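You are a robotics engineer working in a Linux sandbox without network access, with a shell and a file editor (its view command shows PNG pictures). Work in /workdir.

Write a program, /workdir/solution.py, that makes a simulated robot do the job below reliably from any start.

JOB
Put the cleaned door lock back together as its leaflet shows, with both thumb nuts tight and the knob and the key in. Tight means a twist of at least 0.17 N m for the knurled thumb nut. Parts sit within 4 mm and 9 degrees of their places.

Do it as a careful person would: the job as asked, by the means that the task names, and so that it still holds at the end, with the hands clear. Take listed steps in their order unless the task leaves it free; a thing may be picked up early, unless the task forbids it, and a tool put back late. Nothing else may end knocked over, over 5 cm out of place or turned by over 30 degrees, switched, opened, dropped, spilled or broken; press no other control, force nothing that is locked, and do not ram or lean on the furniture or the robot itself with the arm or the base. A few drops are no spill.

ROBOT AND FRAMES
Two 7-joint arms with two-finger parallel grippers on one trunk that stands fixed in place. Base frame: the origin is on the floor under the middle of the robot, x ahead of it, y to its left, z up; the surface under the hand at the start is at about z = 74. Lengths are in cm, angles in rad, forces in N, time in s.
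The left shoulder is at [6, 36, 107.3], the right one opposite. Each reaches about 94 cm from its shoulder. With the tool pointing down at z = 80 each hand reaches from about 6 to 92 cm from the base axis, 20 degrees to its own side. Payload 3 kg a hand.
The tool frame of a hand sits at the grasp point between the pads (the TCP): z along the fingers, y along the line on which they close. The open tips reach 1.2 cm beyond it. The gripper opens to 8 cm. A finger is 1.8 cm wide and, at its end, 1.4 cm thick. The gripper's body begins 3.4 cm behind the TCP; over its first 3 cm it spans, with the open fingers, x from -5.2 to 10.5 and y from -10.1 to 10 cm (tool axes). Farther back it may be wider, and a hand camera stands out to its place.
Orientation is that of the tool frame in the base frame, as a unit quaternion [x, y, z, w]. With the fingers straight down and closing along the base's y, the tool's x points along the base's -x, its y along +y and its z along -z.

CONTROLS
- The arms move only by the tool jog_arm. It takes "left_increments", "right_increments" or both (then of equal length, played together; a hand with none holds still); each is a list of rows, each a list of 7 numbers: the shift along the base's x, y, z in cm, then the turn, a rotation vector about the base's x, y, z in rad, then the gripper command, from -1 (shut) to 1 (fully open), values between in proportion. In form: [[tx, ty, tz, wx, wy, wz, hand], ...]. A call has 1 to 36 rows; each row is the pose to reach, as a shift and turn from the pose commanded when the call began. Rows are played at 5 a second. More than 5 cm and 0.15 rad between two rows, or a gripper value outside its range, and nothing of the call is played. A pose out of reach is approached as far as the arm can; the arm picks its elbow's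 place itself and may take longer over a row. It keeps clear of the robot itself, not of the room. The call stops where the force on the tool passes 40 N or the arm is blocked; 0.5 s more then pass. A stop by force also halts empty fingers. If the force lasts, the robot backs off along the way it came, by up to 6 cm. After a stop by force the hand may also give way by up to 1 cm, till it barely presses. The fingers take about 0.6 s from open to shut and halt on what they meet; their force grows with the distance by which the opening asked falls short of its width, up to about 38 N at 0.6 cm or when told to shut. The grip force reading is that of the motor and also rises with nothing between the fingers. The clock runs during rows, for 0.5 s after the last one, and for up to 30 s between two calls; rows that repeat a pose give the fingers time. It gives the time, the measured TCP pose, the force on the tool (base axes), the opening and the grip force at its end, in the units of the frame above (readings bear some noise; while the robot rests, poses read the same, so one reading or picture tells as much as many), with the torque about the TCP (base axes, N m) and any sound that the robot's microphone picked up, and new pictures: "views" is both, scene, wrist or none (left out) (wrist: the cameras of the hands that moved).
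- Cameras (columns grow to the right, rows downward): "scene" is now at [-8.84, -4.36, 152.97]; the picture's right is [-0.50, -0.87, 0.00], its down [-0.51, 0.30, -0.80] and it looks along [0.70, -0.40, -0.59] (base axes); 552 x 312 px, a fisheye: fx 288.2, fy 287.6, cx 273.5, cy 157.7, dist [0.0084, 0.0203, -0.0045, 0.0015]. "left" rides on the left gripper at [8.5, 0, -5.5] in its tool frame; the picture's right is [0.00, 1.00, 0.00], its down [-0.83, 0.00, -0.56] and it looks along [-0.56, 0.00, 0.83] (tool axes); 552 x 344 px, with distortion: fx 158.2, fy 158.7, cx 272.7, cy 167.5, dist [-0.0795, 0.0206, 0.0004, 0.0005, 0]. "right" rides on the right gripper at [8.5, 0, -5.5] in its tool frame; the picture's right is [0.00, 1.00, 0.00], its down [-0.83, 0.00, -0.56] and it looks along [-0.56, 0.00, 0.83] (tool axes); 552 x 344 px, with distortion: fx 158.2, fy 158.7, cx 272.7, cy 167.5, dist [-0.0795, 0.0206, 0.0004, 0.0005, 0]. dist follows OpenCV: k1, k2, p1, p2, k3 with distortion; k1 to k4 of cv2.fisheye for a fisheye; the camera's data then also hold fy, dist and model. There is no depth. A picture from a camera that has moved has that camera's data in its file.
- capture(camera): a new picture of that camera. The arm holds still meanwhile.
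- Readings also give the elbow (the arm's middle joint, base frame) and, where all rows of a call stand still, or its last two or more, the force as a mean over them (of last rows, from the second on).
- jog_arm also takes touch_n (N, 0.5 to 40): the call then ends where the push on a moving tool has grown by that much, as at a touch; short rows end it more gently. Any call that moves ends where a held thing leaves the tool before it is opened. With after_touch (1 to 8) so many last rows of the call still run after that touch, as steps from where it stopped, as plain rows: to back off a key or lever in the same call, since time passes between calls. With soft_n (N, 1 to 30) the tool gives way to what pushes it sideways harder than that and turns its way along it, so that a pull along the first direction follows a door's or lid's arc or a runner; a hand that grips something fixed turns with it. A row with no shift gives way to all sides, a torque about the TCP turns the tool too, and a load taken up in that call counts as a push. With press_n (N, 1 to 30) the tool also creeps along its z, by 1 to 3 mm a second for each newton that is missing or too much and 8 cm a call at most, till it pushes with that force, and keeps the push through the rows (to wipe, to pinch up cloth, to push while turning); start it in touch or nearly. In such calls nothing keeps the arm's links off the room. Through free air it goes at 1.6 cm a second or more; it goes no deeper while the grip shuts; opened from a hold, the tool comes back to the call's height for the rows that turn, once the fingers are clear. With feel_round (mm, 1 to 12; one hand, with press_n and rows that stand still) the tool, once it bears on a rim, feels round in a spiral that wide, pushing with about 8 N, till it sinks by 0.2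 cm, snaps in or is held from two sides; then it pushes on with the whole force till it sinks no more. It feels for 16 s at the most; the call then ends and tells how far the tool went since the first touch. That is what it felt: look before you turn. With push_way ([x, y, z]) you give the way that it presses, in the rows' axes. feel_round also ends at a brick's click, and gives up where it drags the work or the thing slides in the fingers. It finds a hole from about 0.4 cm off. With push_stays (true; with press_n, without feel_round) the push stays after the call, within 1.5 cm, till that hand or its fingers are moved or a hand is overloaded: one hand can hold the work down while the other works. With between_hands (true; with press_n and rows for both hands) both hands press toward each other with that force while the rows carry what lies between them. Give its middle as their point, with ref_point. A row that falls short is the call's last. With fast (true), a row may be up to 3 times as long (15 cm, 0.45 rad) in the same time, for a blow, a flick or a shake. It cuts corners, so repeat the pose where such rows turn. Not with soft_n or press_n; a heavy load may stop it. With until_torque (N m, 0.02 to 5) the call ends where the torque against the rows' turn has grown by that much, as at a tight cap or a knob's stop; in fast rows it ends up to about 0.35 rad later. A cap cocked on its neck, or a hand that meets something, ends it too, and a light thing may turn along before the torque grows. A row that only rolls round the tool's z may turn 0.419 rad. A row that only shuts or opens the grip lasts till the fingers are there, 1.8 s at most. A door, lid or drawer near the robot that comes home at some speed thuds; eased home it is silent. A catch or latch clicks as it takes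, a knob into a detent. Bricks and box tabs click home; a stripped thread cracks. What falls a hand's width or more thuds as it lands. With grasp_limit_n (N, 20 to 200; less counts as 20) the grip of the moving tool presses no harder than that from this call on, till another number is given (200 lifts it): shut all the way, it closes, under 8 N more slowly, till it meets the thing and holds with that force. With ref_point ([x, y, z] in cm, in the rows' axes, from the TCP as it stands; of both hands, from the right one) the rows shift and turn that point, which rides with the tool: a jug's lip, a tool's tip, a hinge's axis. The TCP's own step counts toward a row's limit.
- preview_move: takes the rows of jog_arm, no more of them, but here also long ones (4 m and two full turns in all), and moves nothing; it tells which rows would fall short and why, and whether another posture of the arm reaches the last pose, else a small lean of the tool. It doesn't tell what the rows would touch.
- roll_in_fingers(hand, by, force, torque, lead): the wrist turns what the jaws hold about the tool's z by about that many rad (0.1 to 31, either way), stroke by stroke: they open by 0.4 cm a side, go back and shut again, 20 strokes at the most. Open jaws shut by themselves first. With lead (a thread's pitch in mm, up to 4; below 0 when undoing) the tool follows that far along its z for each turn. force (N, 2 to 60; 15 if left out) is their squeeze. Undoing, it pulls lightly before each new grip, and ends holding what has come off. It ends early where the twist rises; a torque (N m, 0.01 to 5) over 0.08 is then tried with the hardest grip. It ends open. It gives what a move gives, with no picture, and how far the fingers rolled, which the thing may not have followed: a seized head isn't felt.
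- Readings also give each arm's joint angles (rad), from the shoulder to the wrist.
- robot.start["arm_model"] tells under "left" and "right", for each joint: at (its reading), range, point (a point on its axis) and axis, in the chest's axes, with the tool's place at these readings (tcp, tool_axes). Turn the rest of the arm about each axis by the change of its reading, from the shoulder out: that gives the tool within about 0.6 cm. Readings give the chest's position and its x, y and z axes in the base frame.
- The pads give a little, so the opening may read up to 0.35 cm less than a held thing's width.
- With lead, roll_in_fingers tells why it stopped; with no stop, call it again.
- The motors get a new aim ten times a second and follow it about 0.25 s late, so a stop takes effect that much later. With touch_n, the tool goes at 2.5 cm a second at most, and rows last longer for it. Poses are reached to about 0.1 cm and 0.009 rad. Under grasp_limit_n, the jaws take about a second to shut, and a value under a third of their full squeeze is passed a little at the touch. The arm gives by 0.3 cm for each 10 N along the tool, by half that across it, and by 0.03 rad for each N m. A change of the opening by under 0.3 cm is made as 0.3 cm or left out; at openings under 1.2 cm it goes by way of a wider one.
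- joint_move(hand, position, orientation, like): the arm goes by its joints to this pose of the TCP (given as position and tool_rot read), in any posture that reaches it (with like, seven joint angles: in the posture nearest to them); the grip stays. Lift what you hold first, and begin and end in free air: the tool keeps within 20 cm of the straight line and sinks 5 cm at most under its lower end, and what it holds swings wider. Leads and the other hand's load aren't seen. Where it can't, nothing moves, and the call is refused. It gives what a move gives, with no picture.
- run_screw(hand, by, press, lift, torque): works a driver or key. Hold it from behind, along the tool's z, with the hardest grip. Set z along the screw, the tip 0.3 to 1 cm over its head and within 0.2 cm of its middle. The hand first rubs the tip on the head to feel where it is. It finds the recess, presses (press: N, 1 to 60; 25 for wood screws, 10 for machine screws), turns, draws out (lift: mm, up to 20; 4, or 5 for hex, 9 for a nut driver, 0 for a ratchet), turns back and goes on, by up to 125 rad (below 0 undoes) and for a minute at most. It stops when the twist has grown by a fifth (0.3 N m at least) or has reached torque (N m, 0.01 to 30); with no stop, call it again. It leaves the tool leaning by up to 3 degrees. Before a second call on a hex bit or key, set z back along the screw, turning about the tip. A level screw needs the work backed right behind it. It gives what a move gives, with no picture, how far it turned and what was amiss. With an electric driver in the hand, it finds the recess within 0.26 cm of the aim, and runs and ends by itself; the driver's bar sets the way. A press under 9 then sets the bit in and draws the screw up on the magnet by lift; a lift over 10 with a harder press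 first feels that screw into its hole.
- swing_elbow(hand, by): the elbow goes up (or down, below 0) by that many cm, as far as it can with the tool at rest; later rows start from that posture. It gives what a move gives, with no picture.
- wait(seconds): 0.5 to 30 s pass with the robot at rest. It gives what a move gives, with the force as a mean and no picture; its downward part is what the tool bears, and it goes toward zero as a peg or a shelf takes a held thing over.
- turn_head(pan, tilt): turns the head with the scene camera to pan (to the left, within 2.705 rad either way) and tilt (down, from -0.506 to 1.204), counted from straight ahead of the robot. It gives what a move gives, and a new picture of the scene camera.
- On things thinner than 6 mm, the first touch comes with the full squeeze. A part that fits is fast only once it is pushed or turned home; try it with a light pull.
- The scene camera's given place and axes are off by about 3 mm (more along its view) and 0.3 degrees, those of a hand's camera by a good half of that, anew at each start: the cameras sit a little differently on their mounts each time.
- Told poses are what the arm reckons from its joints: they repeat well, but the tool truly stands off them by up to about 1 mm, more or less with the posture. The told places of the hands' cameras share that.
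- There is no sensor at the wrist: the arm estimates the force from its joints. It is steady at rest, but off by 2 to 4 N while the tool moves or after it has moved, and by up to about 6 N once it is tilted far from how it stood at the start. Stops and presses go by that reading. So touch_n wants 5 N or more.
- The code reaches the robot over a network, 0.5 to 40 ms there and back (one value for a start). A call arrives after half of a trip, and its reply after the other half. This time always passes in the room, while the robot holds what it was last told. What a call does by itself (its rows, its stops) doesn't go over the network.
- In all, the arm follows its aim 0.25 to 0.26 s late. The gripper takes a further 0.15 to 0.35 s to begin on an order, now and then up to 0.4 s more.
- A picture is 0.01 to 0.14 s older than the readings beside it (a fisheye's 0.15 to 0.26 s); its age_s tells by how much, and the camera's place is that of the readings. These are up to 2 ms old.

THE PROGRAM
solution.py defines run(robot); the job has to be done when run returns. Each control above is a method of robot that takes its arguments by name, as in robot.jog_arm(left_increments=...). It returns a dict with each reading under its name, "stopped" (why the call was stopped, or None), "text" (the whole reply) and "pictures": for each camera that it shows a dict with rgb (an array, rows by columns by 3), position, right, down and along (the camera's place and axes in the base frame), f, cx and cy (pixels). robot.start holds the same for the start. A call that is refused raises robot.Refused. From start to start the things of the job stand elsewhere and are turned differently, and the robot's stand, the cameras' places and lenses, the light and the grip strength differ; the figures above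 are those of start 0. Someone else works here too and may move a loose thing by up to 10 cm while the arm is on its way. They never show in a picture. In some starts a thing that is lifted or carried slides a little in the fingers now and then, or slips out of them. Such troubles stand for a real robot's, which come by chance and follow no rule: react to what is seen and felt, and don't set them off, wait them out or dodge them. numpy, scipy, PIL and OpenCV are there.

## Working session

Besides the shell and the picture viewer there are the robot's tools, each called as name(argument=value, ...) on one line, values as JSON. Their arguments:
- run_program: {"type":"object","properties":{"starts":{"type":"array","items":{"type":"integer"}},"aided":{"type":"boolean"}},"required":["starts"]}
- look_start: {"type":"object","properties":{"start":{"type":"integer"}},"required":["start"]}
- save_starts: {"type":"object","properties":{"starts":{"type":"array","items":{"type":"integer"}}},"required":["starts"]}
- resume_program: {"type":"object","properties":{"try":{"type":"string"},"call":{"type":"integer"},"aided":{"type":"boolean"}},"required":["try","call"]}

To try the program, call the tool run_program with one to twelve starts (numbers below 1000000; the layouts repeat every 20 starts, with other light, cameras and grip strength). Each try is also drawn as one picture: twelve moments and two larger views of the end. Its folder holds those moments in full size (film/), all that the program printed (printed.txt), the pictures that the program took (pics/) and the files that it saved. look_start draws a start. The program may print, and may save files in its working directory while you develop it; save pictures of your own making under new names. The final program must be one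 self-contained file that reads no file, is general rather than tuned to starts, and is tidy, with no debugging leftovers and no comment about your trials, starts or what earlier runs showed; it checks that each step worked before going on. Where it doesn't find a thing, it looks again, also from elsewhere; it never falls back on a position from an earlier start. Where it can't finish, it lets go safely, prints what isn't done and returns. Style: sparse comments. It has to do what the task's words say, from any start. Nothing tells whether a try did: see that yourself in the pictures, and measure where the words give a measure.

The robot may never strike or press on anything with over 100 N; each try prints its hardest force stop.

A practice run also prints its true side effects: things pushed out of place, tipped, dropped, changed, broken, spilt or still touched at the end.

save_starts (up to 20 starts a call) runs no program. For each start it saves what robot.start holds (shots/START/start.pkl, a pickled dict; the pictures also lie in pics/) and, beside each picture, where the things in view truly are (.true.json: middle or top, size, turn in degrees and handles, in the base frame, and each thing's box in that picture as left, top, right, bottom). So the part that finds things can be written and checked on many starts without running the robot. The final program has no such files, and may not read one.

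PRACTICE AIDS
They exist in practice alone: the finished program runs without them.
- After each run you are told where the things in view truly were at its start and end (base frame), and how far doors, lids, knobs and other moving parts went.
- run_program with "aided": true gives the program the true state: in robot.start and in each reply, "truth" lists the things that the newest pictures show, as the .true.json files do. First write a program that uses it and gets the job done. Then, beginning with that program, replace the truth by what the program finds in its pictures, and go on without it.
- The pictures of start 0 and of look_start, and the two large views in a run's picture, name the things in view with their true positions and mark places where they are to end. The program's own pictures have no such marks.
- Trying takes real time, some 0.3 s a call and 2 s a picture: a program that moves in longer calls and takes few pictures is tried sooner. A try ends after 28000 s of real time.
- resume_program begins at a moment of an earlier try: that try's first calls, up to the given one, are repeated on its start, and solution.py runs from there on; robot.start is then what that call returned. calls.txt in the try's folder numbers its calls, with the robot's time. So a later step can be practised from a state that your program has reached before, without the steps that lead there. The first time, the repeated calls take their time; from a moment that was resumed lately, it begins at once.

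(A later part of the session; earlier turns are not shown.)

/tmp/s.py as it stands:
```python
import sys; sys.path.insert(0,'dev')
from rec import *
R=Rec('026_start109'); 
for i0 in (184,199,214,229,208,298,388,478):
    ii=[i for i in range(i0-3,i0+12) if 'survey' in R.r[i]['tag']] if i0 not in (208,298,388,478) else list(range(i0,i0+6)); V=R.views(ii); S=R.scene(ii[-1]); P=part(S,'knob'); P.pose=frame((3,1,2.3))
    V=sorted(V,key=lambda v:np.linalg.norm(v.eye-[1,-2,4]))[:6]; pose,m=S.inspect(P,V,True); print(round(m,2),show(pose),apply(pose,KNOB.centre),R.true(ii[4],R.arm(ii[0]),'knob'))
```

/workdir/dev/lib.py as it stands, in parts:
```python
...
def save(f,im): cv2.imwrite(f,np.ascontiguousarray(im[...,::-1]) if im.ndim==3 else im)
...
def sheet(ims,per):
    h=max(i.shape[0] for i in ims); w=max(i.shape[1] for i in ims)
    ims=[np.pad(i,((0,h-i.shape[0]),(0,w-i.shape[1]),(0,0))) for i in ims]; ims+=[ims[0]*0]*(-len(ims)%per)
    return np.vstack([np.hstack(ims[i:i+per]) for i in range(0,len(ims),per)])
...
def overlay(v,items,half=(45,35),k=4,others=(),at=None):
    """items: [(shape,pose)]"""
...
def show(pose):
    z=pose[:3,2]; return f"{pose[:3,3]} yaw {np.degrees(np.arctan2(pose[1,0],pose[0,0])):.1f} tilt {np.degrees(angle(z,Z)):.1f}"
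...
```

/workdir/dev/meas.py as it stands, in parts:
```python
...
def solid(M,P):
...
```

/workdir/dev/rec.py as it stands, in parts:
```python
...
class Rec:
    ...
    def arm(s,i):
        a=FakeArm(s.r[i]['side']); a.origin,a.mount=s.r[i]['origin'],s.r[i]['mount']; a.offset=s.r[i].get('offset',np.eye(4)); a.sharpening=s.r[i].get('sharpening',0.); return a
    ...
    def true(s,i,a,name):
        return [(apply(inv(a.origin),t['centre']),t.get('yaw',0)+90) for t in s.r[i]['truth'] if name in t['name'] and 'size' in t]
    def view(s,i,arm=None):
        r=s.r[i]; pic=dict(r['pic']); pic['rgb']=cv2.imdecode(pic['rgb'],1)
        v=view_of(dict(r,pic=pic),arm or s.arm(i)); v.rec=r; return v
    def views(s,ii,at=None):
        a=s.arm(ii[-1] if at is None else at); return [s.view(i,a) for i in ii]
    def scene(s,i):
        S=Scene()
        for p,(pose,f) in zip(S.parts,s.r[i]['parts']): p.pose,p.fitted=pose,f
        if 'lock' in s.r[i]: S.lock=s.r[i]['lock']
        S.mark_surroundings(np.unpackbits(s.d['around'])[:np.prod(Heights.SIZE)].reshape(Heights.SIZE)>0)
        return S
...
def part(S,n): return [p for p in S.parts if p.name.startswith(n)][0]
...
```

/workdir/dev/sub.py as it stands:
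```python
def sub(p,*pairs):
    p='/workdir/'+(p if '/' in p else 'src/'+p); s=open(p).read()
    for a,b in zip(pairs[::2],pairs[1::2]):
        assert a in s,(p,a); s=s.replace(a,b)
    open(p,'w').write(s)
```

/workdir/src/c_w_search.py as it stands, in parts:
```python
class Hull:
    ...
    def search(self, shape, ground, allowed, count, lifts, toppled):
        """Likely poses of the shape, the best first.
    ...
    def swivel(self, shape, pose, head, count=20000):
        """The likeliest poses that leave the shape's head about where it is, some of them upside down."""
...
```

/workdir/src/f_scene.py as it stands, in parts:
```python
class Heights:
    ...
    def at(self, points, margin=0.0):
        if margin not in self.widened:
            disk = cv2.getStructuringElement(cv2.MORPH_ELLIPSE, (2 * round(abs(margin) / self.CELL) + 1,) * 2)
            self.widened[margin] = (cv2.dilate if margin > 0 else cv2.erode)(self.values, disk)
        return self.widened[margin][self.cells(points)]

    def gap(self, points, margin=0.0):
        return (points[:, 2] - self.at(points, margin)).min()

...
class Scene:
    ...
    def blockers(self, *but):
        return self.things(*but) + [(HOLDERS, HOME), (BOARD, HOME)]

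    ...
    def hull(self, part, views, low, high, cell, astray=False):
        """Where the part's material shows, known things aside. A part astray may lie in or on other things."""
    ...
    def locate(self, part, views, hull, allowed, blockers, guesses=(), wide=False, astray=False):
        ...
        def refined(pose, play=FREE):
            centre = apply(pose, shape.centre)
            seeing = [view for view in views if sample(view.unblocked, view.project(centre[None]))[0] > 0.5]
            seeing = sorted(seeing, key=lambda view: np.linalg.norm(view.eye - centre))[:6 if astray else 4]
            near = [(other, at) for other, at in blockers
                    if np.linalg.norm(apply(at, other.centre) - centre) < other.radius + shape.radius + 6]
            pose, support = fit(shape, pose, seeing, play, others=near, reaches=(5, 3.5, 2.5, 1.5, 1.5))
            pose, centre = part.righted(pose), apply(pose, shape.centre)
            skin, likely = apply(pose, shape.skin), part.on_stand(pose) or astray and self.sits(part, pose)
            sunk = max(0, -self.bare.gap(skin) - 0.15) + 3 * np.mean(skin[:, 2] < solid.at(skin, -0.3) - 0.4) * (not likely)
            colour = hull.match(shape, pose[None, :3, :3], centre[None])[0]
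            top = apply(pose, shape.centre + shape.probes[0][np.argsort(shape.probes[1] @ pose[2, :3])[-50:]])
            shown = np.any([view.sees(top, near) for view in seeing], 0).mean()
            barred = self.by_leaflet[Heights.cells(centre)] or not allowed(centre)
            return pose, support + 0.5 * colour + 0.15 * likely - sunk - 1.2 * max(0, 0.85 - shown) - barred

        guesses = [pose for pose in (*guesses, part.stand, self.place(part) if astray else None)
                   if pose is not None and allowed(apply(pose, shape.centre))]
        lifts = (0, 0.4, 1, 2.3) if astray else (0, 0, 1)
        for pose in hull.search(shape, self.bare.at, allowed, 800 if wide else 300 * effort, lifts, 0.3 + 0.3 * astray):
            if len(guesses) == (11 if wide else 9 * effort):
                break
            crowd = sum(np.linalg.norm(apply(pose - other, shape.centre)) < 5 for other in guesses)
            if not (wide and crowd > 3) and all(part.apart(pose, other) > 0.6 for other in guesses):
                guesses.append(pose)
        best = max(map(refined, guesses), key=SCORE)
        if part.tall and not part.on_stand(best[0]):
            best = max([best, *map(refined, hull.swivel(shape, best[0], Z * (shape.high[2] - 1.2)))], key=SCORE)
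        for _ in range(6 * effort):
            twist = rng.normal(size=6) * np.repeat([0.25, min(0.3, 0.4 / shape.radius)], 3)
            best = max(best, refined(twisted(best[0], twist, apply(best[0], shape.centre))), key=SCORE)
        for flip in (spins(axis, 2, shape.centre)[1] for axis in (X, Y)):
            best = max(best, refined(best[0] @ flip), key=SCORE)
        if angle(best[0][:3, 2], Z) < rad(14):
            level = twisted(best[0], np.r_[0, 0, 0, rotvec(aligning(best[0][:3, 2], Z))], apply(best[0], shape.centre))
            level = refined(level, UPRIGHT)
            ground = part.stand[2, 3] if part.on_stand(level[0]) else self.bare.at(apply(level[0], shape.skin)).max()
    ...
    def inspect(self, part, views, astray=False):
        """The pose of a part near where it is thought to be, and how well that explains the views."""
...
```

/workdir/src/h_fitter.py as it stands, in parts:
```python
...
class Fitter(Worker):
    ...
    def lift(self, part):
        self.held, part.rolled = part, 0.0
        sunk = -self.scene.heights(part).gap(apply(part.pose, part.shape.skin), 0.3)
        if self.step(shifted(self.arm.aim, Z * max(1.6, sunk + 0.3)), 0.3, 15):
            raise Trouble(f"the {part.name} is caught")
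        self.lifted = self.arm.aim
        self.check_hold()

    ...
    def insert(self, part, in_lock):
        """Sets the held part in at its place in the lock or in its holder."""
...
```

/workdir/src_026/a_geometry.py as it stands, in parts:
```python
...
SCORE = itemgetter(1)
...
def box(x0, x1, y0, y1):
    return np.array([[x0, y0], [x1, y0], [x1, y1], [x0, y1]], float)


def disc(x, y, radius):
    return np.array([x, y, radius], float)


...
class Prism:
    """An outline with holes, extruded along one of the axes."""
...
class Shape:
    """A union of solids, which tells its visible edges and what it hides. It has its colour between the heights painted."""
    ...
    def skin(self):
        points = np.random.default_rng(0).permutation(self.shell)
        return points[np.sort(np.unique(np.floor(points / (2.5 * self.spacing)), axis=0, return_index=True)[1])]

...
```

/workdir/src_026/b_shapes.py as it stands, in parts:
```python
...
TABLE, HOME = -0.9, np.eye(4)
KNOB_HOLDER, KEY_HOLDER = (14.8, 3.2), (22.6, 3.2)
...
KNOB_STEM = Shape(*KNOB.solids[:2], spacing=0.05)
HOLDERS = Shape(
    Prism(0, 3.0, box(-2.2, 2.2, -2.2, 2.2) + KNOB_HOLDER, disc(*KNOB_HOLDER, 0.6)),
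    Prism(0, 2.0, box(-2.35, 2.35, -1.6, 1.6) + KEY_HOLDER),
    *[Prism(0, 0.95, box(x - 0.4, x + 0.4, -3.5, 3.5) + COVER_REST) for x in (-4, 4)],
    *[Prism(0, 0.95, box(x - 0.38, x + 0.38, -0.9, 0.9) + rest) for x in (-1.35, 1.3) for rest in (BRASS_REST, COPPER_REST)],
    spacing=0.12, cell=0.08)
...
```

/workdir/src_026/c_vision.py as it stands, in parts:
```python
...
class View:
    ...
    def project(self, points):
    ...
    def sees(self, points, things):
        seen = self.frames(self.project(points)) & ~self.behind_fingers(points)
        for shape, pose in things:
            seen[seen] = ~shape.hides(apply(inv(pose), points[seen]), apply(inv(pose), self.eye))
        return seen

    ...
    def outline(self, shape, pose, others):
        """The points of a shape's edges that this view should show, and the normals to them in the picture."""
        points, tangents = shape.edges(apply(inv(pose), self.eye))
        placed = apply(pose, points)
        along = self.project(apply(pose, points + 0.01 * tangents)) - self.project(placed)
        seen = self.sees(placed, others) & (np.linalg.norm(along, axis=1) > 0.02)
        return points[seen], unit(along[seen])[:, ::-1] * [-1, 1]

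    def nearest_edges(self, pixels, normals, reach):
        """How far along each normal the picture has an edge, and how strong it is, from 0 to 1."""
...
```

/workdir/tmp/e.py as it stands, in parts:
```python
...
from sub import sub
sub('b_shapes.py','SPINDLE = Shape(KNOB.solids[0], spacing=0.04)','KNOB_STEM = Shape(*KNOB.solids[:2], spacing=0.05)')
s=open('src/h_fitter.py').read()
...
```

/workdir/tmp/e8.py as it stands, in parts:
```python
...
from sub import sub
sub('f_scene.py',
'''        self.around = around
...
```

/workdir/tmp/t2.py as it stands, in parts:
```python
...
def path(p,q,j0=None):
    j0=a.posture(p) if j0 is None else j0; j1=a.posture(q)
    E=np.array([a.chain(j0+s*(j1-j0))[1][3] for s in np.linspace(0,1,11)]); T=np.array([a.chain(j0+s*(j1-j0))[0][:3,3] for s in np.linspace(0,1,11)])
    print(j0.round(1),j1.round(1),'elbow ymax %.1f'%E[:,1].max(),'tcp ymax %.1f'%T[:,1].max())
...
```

```bash
cd /workdir && grep -n "key" runs/026_start97/log.txt | cut -c1-160 | head -12; python - <<'E'
import sys; sys.path.insert(0,'dev')
from rec import *
ims=[]
for run in ('026_start97','026_start98','026_start96'):
    R=Rec(run); c=[]
    for i,r in enumerate(R.r):
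        if r['held']=='key' or (r['parts'][9][0] is not None and np.linalg.norm(r['parts'][9][0][:2,3]-KEY_HOLDER)>4):
            v=R.view(i); p=np.array([22.6,3.2,2.]); d=np.linalg.norm(v.eye-p)
            if v.sees(p[None],[])[0]: c.append((d,i))
    for d,i in sorted(c)[:2]:
        v=R.view(i); print(run,i,d); ims.append(overlay(v,[(HOLDERS,HOME)],(40,32),5,at=np.array([22.6,3.2,2.])))
save('tmp/a.png',sheet(ims,3))
E
```

```text
4:[47 87s] survey dea:1.00@-11,-13 bra:1.23@15,-6 cop:1.12@15,-12 lat:1.06@-19,-12 fol:0.94@3,-19 spr:0.87@8,11 cov:1.17@-18,6 fir:0.98@8,-13 sec:0.96@-11,-21 k
81:[272 496s] GONE key true-est [-0.07 -0.17  0.02] yaw 0 tilt 0
82:[293 527s] survey spr:0.77@8,11 cov:1.16@-18,7 fir:1.04@8,-13 sec:1.04@-11,-21 key:0.81@23,3 kno:0.88@18,9 (24s)
120:[394 721s] GONE key true-est [-0.05 -0.04  0.02] yaw 0 tilt 0
121:[412 755s] survey fir:0.89@-5,1 sec:0.83@-11,-21 key:0.91@23,3 kno:0.80@18,9 (21s)
152:[516 975s] inspect v152 key 0.92 [22.64  3.22  0.  ] yaw 0.1 tilt 0.0 true-est [-0.11 -0.07  0.02] yaw 0 tilt 0 
153:[516 975s] next_move right key cost 0.0 open 2.2 lean 0 -> lock 
154:[522 985s] grip key v155 0.48 w 0.51/0.44 F 32.0 hold [-.02 0 .02] 
156:[526 991s] DROP key 0.5 [7.85 0.71 5.67] yaw 3.1 tilt 0.4
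161:[539 1006s] inspect v157 key 0.28 [12.9  -1.21  0.3 ] yaw -132.0 tilt 87.7 true-est [ 2.38 -2.39 -0.12] yaw 48 tilt 90 
162:[546 1017s] inspect v157 key 0.34 [7.41 2.66 1.77] yaw -115.3 tilt 96.6 true-est [ 2.64 -1.96 -1.06] yaw 48 tilt 90 
163:[546 1017s] inspect v157 key ASTRAY 0.78 [10.25  1.06  0.15] yaw -131.1 tilt 88.8 true-est [-0.07 -0.17  0.1 ] yaw 48 tilt 90 (10s)
026_start97 165 12.889890909667178
026_start97 245 13.46178173463801
026_start98 196 12.861779202085522
026_start98 154 12.862436625825532
026_start96 243 13.212652957960083
026_start96 159 14.349044672416616
```

View /workdir/tmp/a.png

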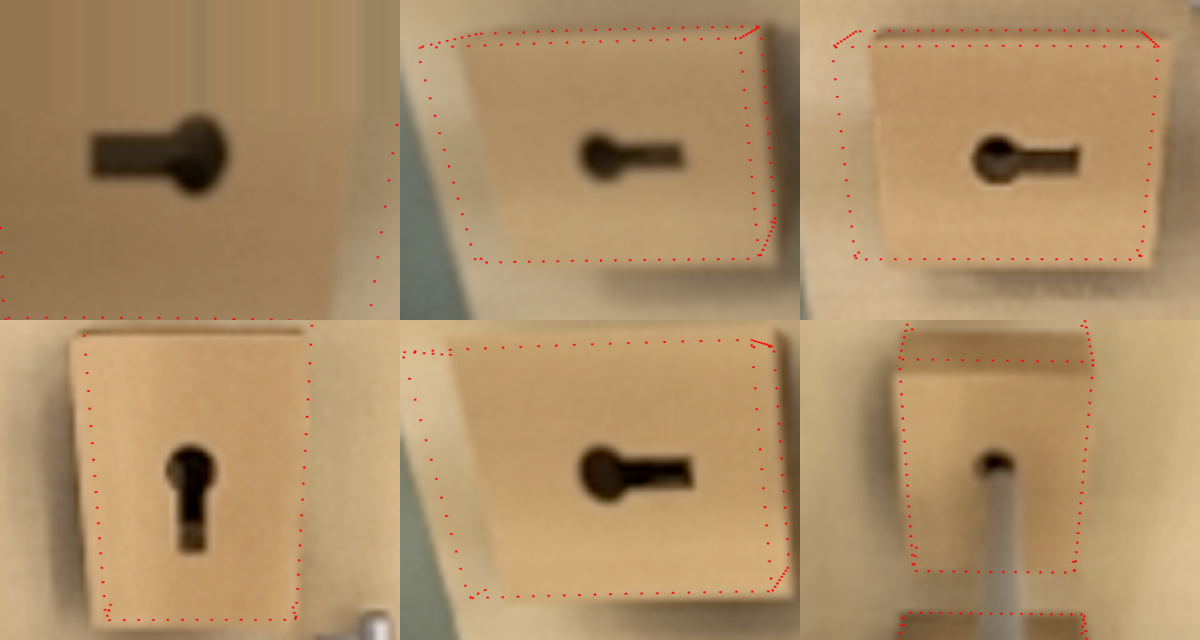

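```bash
cd /workdir && for f in runs/02[45]*/log.txt; do echo "== $f" | cut -c9-20; awk '/next_move right key/{p=1} p&&/check_hold|step|feel_in|insert|verify/{print} /verify/{p=0}' $f | sed -E 's/^\[[0-9]+ [0-9]+s\] //; s/ +/ /g' | cut -c1-75 | head -9 | tr '\n' '|' | sed 's/check_hold/h/g'; echo; done | cut -c1-400
```

```text
024_start63/
h v166 0.34/0.38 [0 .02 0](0 0 0) |h v167 0.43/0.36 [-.01 .05 0](-1 0 0) |h v168 0.41/0.41 [-.01 .07 0](-2 0 1) |step down 0.11 F [.20 -3.40 2.10] |insert key short -0.01 camera yaw 359 |verify v169 key ok 0.44/0.44[-.07 -.01 0](0 0 1) true-est [0. 0.03 0. ] yaw|
024_start64/
h v149 0.68/0.65 [-.01 -.01 0](0 0 1) |h v150 0.46/0.43 [-.01 -.04 0](1 0 2) |h v151 0.40/0.37 [-.01 -.03 0](1 0 1) |step down 0.13 F [-1.10 -.70 2.20] |insert key short 0.01 camera yaw 180 |verify v152 key ok 0.49/0.52[-.08 .01 0](0 0 2) true-est [0.09 0.05 0.02] y|
024_start65/
h v140 0.61/0.59 [-.01 -.02 0](0 0 0) |h v141 0.42/0.39 [-.03 -.05 0](1 0 0) |h v142 0.35/0.42 [-.01 -.01 0](0 0 -2) |step down 0.12 F [-.20 .90 2.00] |insert key short 0.00 camera yaw 178 |verify v143 key ok 0.51/0.54[-.09 -.03 0](0 0 -1) true-est [0.15 0.06 0. ] |
024_start66/
h v140 0.62/0.67 [-.01 .03 0](-1 0 1) |h v141 0.51/0.57 [.01 .02 0](0 0 2) |h v142 0.53/0.60 [-.01 .01 0](0 0 2) |step down 0.13 F [-1.20 1.10 .60] |insert key short 0.01 camera yaw 182 |verify v143 key ok 0.47/0.50[-.03 0 0](0 0 2) true-est [ 0.13 -0.03 0.02] y|
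024_start67/
h v149 0.51/0.50 [0 .02 0](0 0 0) |h v150 0.37/0.33 [.01 .04 0](-1 0 -1) |h v151 0.40/0.31 [0 .06 0](-1 0 0) |step touch 0.81 F [-.40 -1.20 -.40] |insert key short 0.69 camera yaw 181 |verify v152 key ok 0.42/0.47[-.01 -.06 0](0 0 -1) true-est [-0.03 -0.05 0.0|
024_start73/
h v160 0.60/0.58 [0 -.03 0](1 0 -1) |h v161 0.37/0.31 [0 -.01 0](0 0 -2) |h v162 0.45/0.42 [0 -.02 0](0 0 -2) |step down 0.12 F [-.60 1.50 5.00] |insert key short -0.00 camera yaw 179 |verify v163 key ok 0.47/0.50[-.07 0 0](0 0 0) true-est [0.15 0.08 0.02] yaw|
024_start74/
h v133 0.52/0.46 [0 .04 0](-1 0 0) |h v134 0.41/0.43 [0 .03 0](-1 0 0) |h v135 0.40/0.37 [.01 .03 0](-1 0 -1) |step touch 2.02 F [-.40 .10 2.30] |feel_in True [.17 0 -1.91](0 0 0) F [.20 1.30 2.10] |step down 0.11 F [0 1.20 4.20] |insert key short -0.01 camera yaw 177 |verify v136 key ok 0.41/0.46[0 0 0](0 0 0) true-est [ 0.17 -0.01 -0.02] yaw|
024_start76/

024_start79/
h v137 0.59/0.57 [0 .05 0](-1 0 0) |h v138 0.49/0.50 [-.02 .03 0](-1 0 2) |h v139 0.47/0.52 [-.01 .02 0](0 0 1) |step down 0.10 F [.40 -1.40 3.80] |insert key short -0.02 camera yaw 181 |verify v140 key ok 0.49/0.55[-.07 0 0](0 0 3) true-est [ 0.02 -0.11 -0.01] |
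025_start80/
h v151 0.38/0.36 [0 -.02 0](0 0 -1) |h v152 0.53/0.52 [0 0 0](0 0 -1) |h v153 0.54/0.55 [0 0 0](0 0 -1) |step down 0.12 F [-1.60 -1.80 2.90] |insert key short 0.00 camera yaw 356 |verify v154 key ok 0.47/0.49[.01 .01 0](0 0 -1) true-est [ 0.01 -0.04 0.06]|
025_start81/
h v131 0.40/0.40 [-.01 .04 0](-1 0 2) |h v132 0.27/0.24 [-.02 .07 0](-1 0 2) |h v133 0.23/0.36 [-.01 .02 0](0 0 3) |step down 0.09 F [-.30 3.10 4.30] |insert key short -0.03 camera yaw 0 |verify v134 key ok 0.46/0.48[-.08 -.10 0](0 0 2) true-est [-0.08 0.17 -0.01|
025_start82/

025_start88/
h v143 0.34/0.37 [0 -.02 0](0 0 0) |h v144 0.59/0.54 [-.01 .04 0](-1 0 0) |h v145 0.59/0.53 [.01 .04 0](-1 0 0) |step down 0.12 F [-1.30 -.90 2.30] |insert key short 0.00 camera yaw 359 |verify v146 key ok 0.48/0.48[-.01 -.03 0](0 0 0) true-est [-0.15 -0.04 0.01|h v171 0.36/0.36 [0 -.01 0](0 0 1) |h v172 0.64/0.50 [.02 .05 0](-1 0 0) |h v173 0.64/0.40 [.02 .06 0](-1 0 0) |
025_start89/
h v118 0.36/0.43 [.01 -.01 0](0 0 0) |h v119 0.60/0.59 [0 .02 0](0 0 0) |h v120 0.55/0.44 [0 .04 0](-1 0 -1) |step down 0.13 F [-1.40 -1.40 4.50] |insert key short 0.01 camera yaw 360 |verify v121 key ok 0.54/0.55[.03 .04 0](0 0 -1) true-est [-0.04 -0.07 0.02]|
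025_start90/
h v132 0.42/0.44 [-.01 -.03 0](1 0 -1) |h v133 0.53/0.51 [-.01 -.02 0](0 0 -2) |h v134 0.57/0.49 [-.02 -.01 0](0 0 -1) |step down 0.12 F [-.40 2.70 4.20] |insert key short -0.00 camera yaw 356 |verify v135 key ok 0.40/0.46[-.02 .02 .04](0 2 -1) true-est [ 0. -0.02 -0.0|
025_start91/
h v163 0.41/0.42 [-.01 -.03 0](1 0 -2) |h v164 0.51/0.51 [-.01 -.01 0](0 0 -1) |h v165 0.49/0.51 [-.01 0 0](0 0 -1) |step down 0.12 F [1.20 -3.00 3.00] |insert key short 0.00 camera yaw 358 |verify v166 key ok 0.47/0.51[.02 -.05 0](0 0 0) true-est [ 0.06 -0. -0.06] |
025_start92/
h v131 0.29/0.33 [.01 -.01 0](0 0 0) |h v132 0.47/0.42 [0 0 0](0 0 -1) |h v133 0.45/0.43 [0 0 0](0 0 -1) |step down 0.13 F [-1.70 -.60 3.30] |insert key short 0.01 camera yaw 359 |verify v134 key ok 0.30/0.43[-.17 -.11 .08](1 -3 -1) true-est [-0.01 -0.03 |
025_start95/
h v133 0.46/0.52 [-.01 .01 0](0 0 0) |h v134 0.52/0.50 [-.01 .02 0](-1 0 -1) |h v135 0.50/0.48 [-.01 .04 0](-1 0 0) |step down 0.12 F [.30 -3.00 4.70] |insert key short 0.00 camera yaw 359 |verify v136 key ok 0.49/0.51[.02 -.01 0](0 0 0) true-est [ 0.01 -0.03 -0.01|
```

```bash
cd /workdir && cat > /tmp/h.py <<'E'
import sys; sys.path.insert(0,'dev')
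from rec import *
for run in ('026_start97','026_start98','026_start96','025_start88'):
    R=Rec(run); c=[]
    for i,r in enumerate(R.r):
        if i>20:
            v=R.view(i); p=np.array([20,3.2,2.]); d=np.linalg.norm(v.eye-p)
            if d<19 and v.sees(p[None],[])[0]: c.append((d,i))
    V=[R.view(i) for d,i in sorted(c)[:24]]
    def S(q): return Shape(Prism(0,q[4],box(*q[:4])),spacing=.12,cell=.08)
    for q in ([12.6,17,1,5.4,3],[20.3,24.3,1.5,4.9,2]):
        q=np.array(q,float)
        for it in range(2):
            for k in range(5):
                sc=[]
                for d in np.arange(-.3,.31,.05):
                    w=q.copy(); w[k]+=d; s=S(w); t=[]
                    for v in V:
                        pts,n=v.outline(s,HOME,[]); m=pts[:,2]>w[4]-.01
                        if m.sum(): o,st=v.nearest_edges(v.project(pts[m]),n[m],1.5); t.append(st*np.exp(-(o/.7)**2))
                    sc.append((np.concatenate(t).mean(),d))
                q[k]+=max(sc)[1]
        print(run,len(V),q,max(sc)[0])
E
python /tmp/h.py
```

```text
026_start97 24 [12.45 17.    0.95  5.5   2.95] 0.5180780681320634
026_start97 24 [19.75 24.3   1.4   4.95  2.  ] 0.3289463044876632
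026_start98 24 [12.55 17.    1.05  5.5   3.  ] 0.5527298445545992
026_start98 24 [20.   24.5   1.55  5.05  1.75] 0.6005294712994815
026_start96 24 [12.5  17.    0.95  5.5   2.95] 0.5250907585547195
026_start96 24 [19.85 24.35  1.4   4.9   1.95] 0.32219451301144647
025_start88 24 [12.5  17.    1.    5.55  3.  ] 0.43095378700627623
025_start88 24 [20.05 24.6   1.45  5.05  1.8 ] 0.3787411915918141
```

```bash
cd /workdir && cat dev/sub.py dev/build.py dev/tplan.py && python - <<'E'
import sys; sys.path.insert(0,'dev')
from sub import sub
sub('f_scene.py',
"""            sunk = max(0, -self.bare.gap(skin) - 0.15) + 3 * np.mean(skin[:, 2] < solid.at(skin, -0.3) - 0.4) * (not likely)
""","""            sunk = max(0, -self.bare.gap(skin) - 0.15) + 3 * np.mean(skin[:, 2] < solid.at(skin, -0.3) - 0.4) * (not likely)
""",
"""            return pose, support + 0.5 * colour + 0.15 * likely - sunk - 1.2 * max(0, 0.85 - shown) - barred
""","""            hidden = max(0, (0.5 if likely else 0.85) - shown)
            return pose, support + 0.5 * colour + 0.15 * likely - sunk - 1.2 * hidden - barred
""",
"""        for pose in hull.search(shape, self.bare.at, allowed, 800 if wide else 300 * effort, lifts, 0.3 + 0.3 * astray):
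""","""        found = hull.search(shape, self.bare.at, allowed, 800 if wide else 300 * effort, lifts, 0.3 + 0.3 * astray)
        for pose in found:
""",
"""            best = max([best, *map(refined, hull.swivel(shape, best[0], Z * (shape.high[2] - 1.2)))], key=SCORE)
""","""            swivelled = [other for pose in (best[0], found[0]) for other in hull.swivel(shape, pose, Z * (shape.high[2] - 1.2))]
            best = max([best, *map(refined, swivelled)], key=SCORE)
""")
sub('b_shapes.py',
"""HOLDERS = Shape(
    Prism(0, 3.0, box(-2.2, 2.2, -2.2, 2.2) + KNOB_HOLDER, disc(*KNOB_HOLDER, 0.6)),
    Prism(0, 2.0, box(-2.35, 2.35, -1.6, 1.6) + KEY_HOLDER),
""","""KNOB_BLOCK, KEY_BLOCK = box(-2.25, 2.25, -2.25, 2.25) + KNOB_HOLDER, box(-2.65, 1.8, -1.75, 1.75) + KEY_HOLDER
HOLDERS = Shape(
    Prism(0, 3.0, KNOB_BLOCK, disc(*KNOB_HOLDER, 0.6)), Prism(0, 2.0, KEY_BLOCK),
""")
E
python /tmp/s.py; python dev/t_ins.py 026_start109 drop cover 0 1;  python dev/t_ins.py 024_start64 drop brass 0 1
```

```text
def sub(p,*pairs):
    p='/workdir/'+(p if '/' in p else 'src/'+p); s=open(p).read()
    for a,b in zip(pairs[::2],pairs[1::2]):
        assert a in s,(p,a); s=s.replace(a,b)
    open(p,'w').write(s)
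# usage: build.py [debug] [extra dev files appended]
import sys,glob
src=''.join(open(f).read() for f in sorted(glob.glob('/workdir/src/*.py')))
for f in sys.argv[1:]:
    src+='\n\n'+(open('/workdir/dev/p_debug.py').read().replace('HOOKS',open('/workdir/dev/hooks.py').read()) if f=='debug' else open(f).read())
open('/workdir/solution.py','w').write(src); compile(src,'s','exec'); print(src.count('\n'),'lines')
from rec import *
def scene(n):
    poses,around,origin=load(f'tmp/scene{n}.pkl'); S=Scene(); S.mark_surroundings(around)
    for p,q in zip(S.parts,poses): p.pose=q
    R=robot_stub(n%20); A,L=Arm(R,'right'),Arm(R,'left'); A.origin=L.origin=origin
    return S,Planner(S,A,L)
def lean(t): return np.degrees(np.arccos(-np.clip(t[2,2],-1,1)))
if __name__=='__main__':
  for n in map(int,sys.argv[1:]):
    S,P=scene(n); t0=time.time(); out=[]
    for p in S.parts:
        for k in range(5):
            try: m=P.next_move(p)
            except Trouble as e: out.append(f'**{p.name} FAIL {p.centre.round(0)}'); m=None; break
            tight='' if m.opening>min(7.99,m.grip.width+1.7) else '~' if m.opening>m.grip.width+.9 else '~~'
            l=lean(m.pose@m.grip.tool); x=f"{tight}{f'L{l:.0f}' if l>3 else ''}{f':{m.cost:.1f}' if m.cost>.1 else ''}"
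            if m.goal is None: out.append(p.name[:3]+x); break
            g=m.part.righted(m.goal); tl=np.degrees(angle(g[:3,2],Z))
            out.append(f"[{m.arm.side[0]} {m.part.name[:3]}{x}>{apply(g,m.part.shape.centre)[:2].round(0)}{f't{tl:.0f}' if tl>1 else ''}]")
            m.part.pose=g if tl>30 else frame(g[:3,3]*[1,1,m.part.shape is KNOB],aligning(g[:3,2],Z)@g[:3,:3])
        else: out.append('**LOOP')
        p.pose,p.fitted=p.place,True
    print(n,' '.join(out),'%.0fs'%(time.time()-t0),flush=True)
0.56 [ 1.134 -6.007  0.683] yaw 170.4 tilt 42.9 [ 1.252 -3.809  3.054] [(array([ 0.905, -3.635,  5.49 ]), -32.0)]
0.53 [ 1.109 -3.299  8.619] yaw -177.4 tilt 172.7 [ 1.295 -2.929  5.41 ] [(array([ 0.905, -3.635,  5.49 ]), -32.0)]
0.68 [ 0.708 -1.759  8.653] yaw 154.0 tilt 173.8 [ 0.993 -1.963  5.437] [(array([ 1.02 , -1.735,  5.49 ]), -25.0)]
0.65 [ 0.73  -1.761  8.646] yaw -28.5 tilt 173.4 [ 1.045 -1.964  5.432] [(array([ 1.02 , -1.735,  5.49 ]), -25.0)]
0.42 [ 0.953 -2.797  8.585] yaw 126.9 tilt 174.3 [ 1.263 -2.725  5.366] [(array([ 0.905, -3.635,  5.49 ]), -32.0)]
0.25 [2.752 2.7   0.79 ] yaw 3.4 tilt 0.0 [2.752 2.7   4.025] [(array([ 1.02 , -1.735,  5.49 ]), -25.0)]
0.64 [ 0.925 -1.474  8.539] yaw 45.4 tilt 172.7 [ 1.13  -1.832  5.331] [(array([ 1.02 , -1.735,  5.49 ]), -25.0)]
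0.63 [ 0.931 -1.806  8.51 ] yaw 11.3 tilt 175.1 [ 1.139 -1.985  5.287] [(array([ 1.02 , -1.735,  5.49 ]), -25.0)]
026/109 cover v114 d0 z3.5 t5 old 0.22/3.2 0.10/3.2 0.75/0.1 NEW 0.45/2.4 t0 9s <<<
024/64 brass  v36 d4 z1.6 t28 old 0.38/1.4 0.36/1.4 0.92/0.2 NEW 1.00/0.2 t28 5s
024/64 brass  v42 d3 z0.2 t0 old 0.68/3.4 0.58/2.2 0.73/0.1 NEW 0.72/3.4 t28 5s <<<
024/64 brass  v48 d0 z0.2 t0 old 1.22/0.1 NEW 1.22/0.1 t0 5s
```

```bash
cd /workdir && cat > /tmp/c.py <<'E'
import sys; sys.path.insert(0,'dev')
from rec import *
ims=[]
for run,name,i in (('026_start109','cover',114),('024_start64','brass',42)):
    R=Rec(run)
    for n in (3,6):
        S=R.scene(i+2); P=part(S,name); V=R.views(list(range(i,i+n))); pose,m=S.inspect(P,V,True); print(run,n,round(m,2),show(pose),show(P.pose),R.true(i+2,R.arm(i+2),name))
        ims+=[overlay(v,[(P.shape,pose)],(120,90),2,others=S.blockers(P)) for v in V[n-3:n-2]]
save('tmp/a.png',sheet(ims,2))
E
python /tmp/c.py
```

```text
026_start109 3 0.45 [0.295 0.135 2.393] yaw 0.9 tilt 0.0 [-1.672  1.154  0.   ] yaw 1.1 tilt 0.2 [(array([-1.756,  1.287,  3.49 ]), 1.0)]
026_start109 6 0.75 [-1.774  1.195  2.802] yaw 1.0 tilt 4.6 [-1.672  1.154  0.   ] yaw 1.1 tilt 0.2 [(array([-1.756,  1.287,  3.49 ]), 1.0)]
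024_start64 3 0.72 [ 9.411 -3.263  1.387] yaw -5.5 tilt 28.1 [ 9.402 -3.267  1.353] yaw -5.4 tilt 28.2 [(array([-17.604,  -7.128,   0.82 ]), -15.0), (array([6.363, 8.323, 0.82 ]), 90.0), (array([12.588, -3.564,  0.22 ]), -6.0), (array([23.557, 10.96 ,  3.22 ]), 155.0)]
024_start64 6 0.73 [12.531 -3.596 -0.   ] yaw -5.8 tilt 0.0 [ 9.402 -3.267  1.353] yaw -5.4 tilt 28.2 [(array([-17.604,  -7.128,   0.82 ]), -15.0), (array([6.363, 8.323, 0.82 ]), 90.0), (array([12.588, -3.564,  0.22 ]), -6.0), (array([23.557, 10.96 ,  3.22 ]), 155.0)]
```

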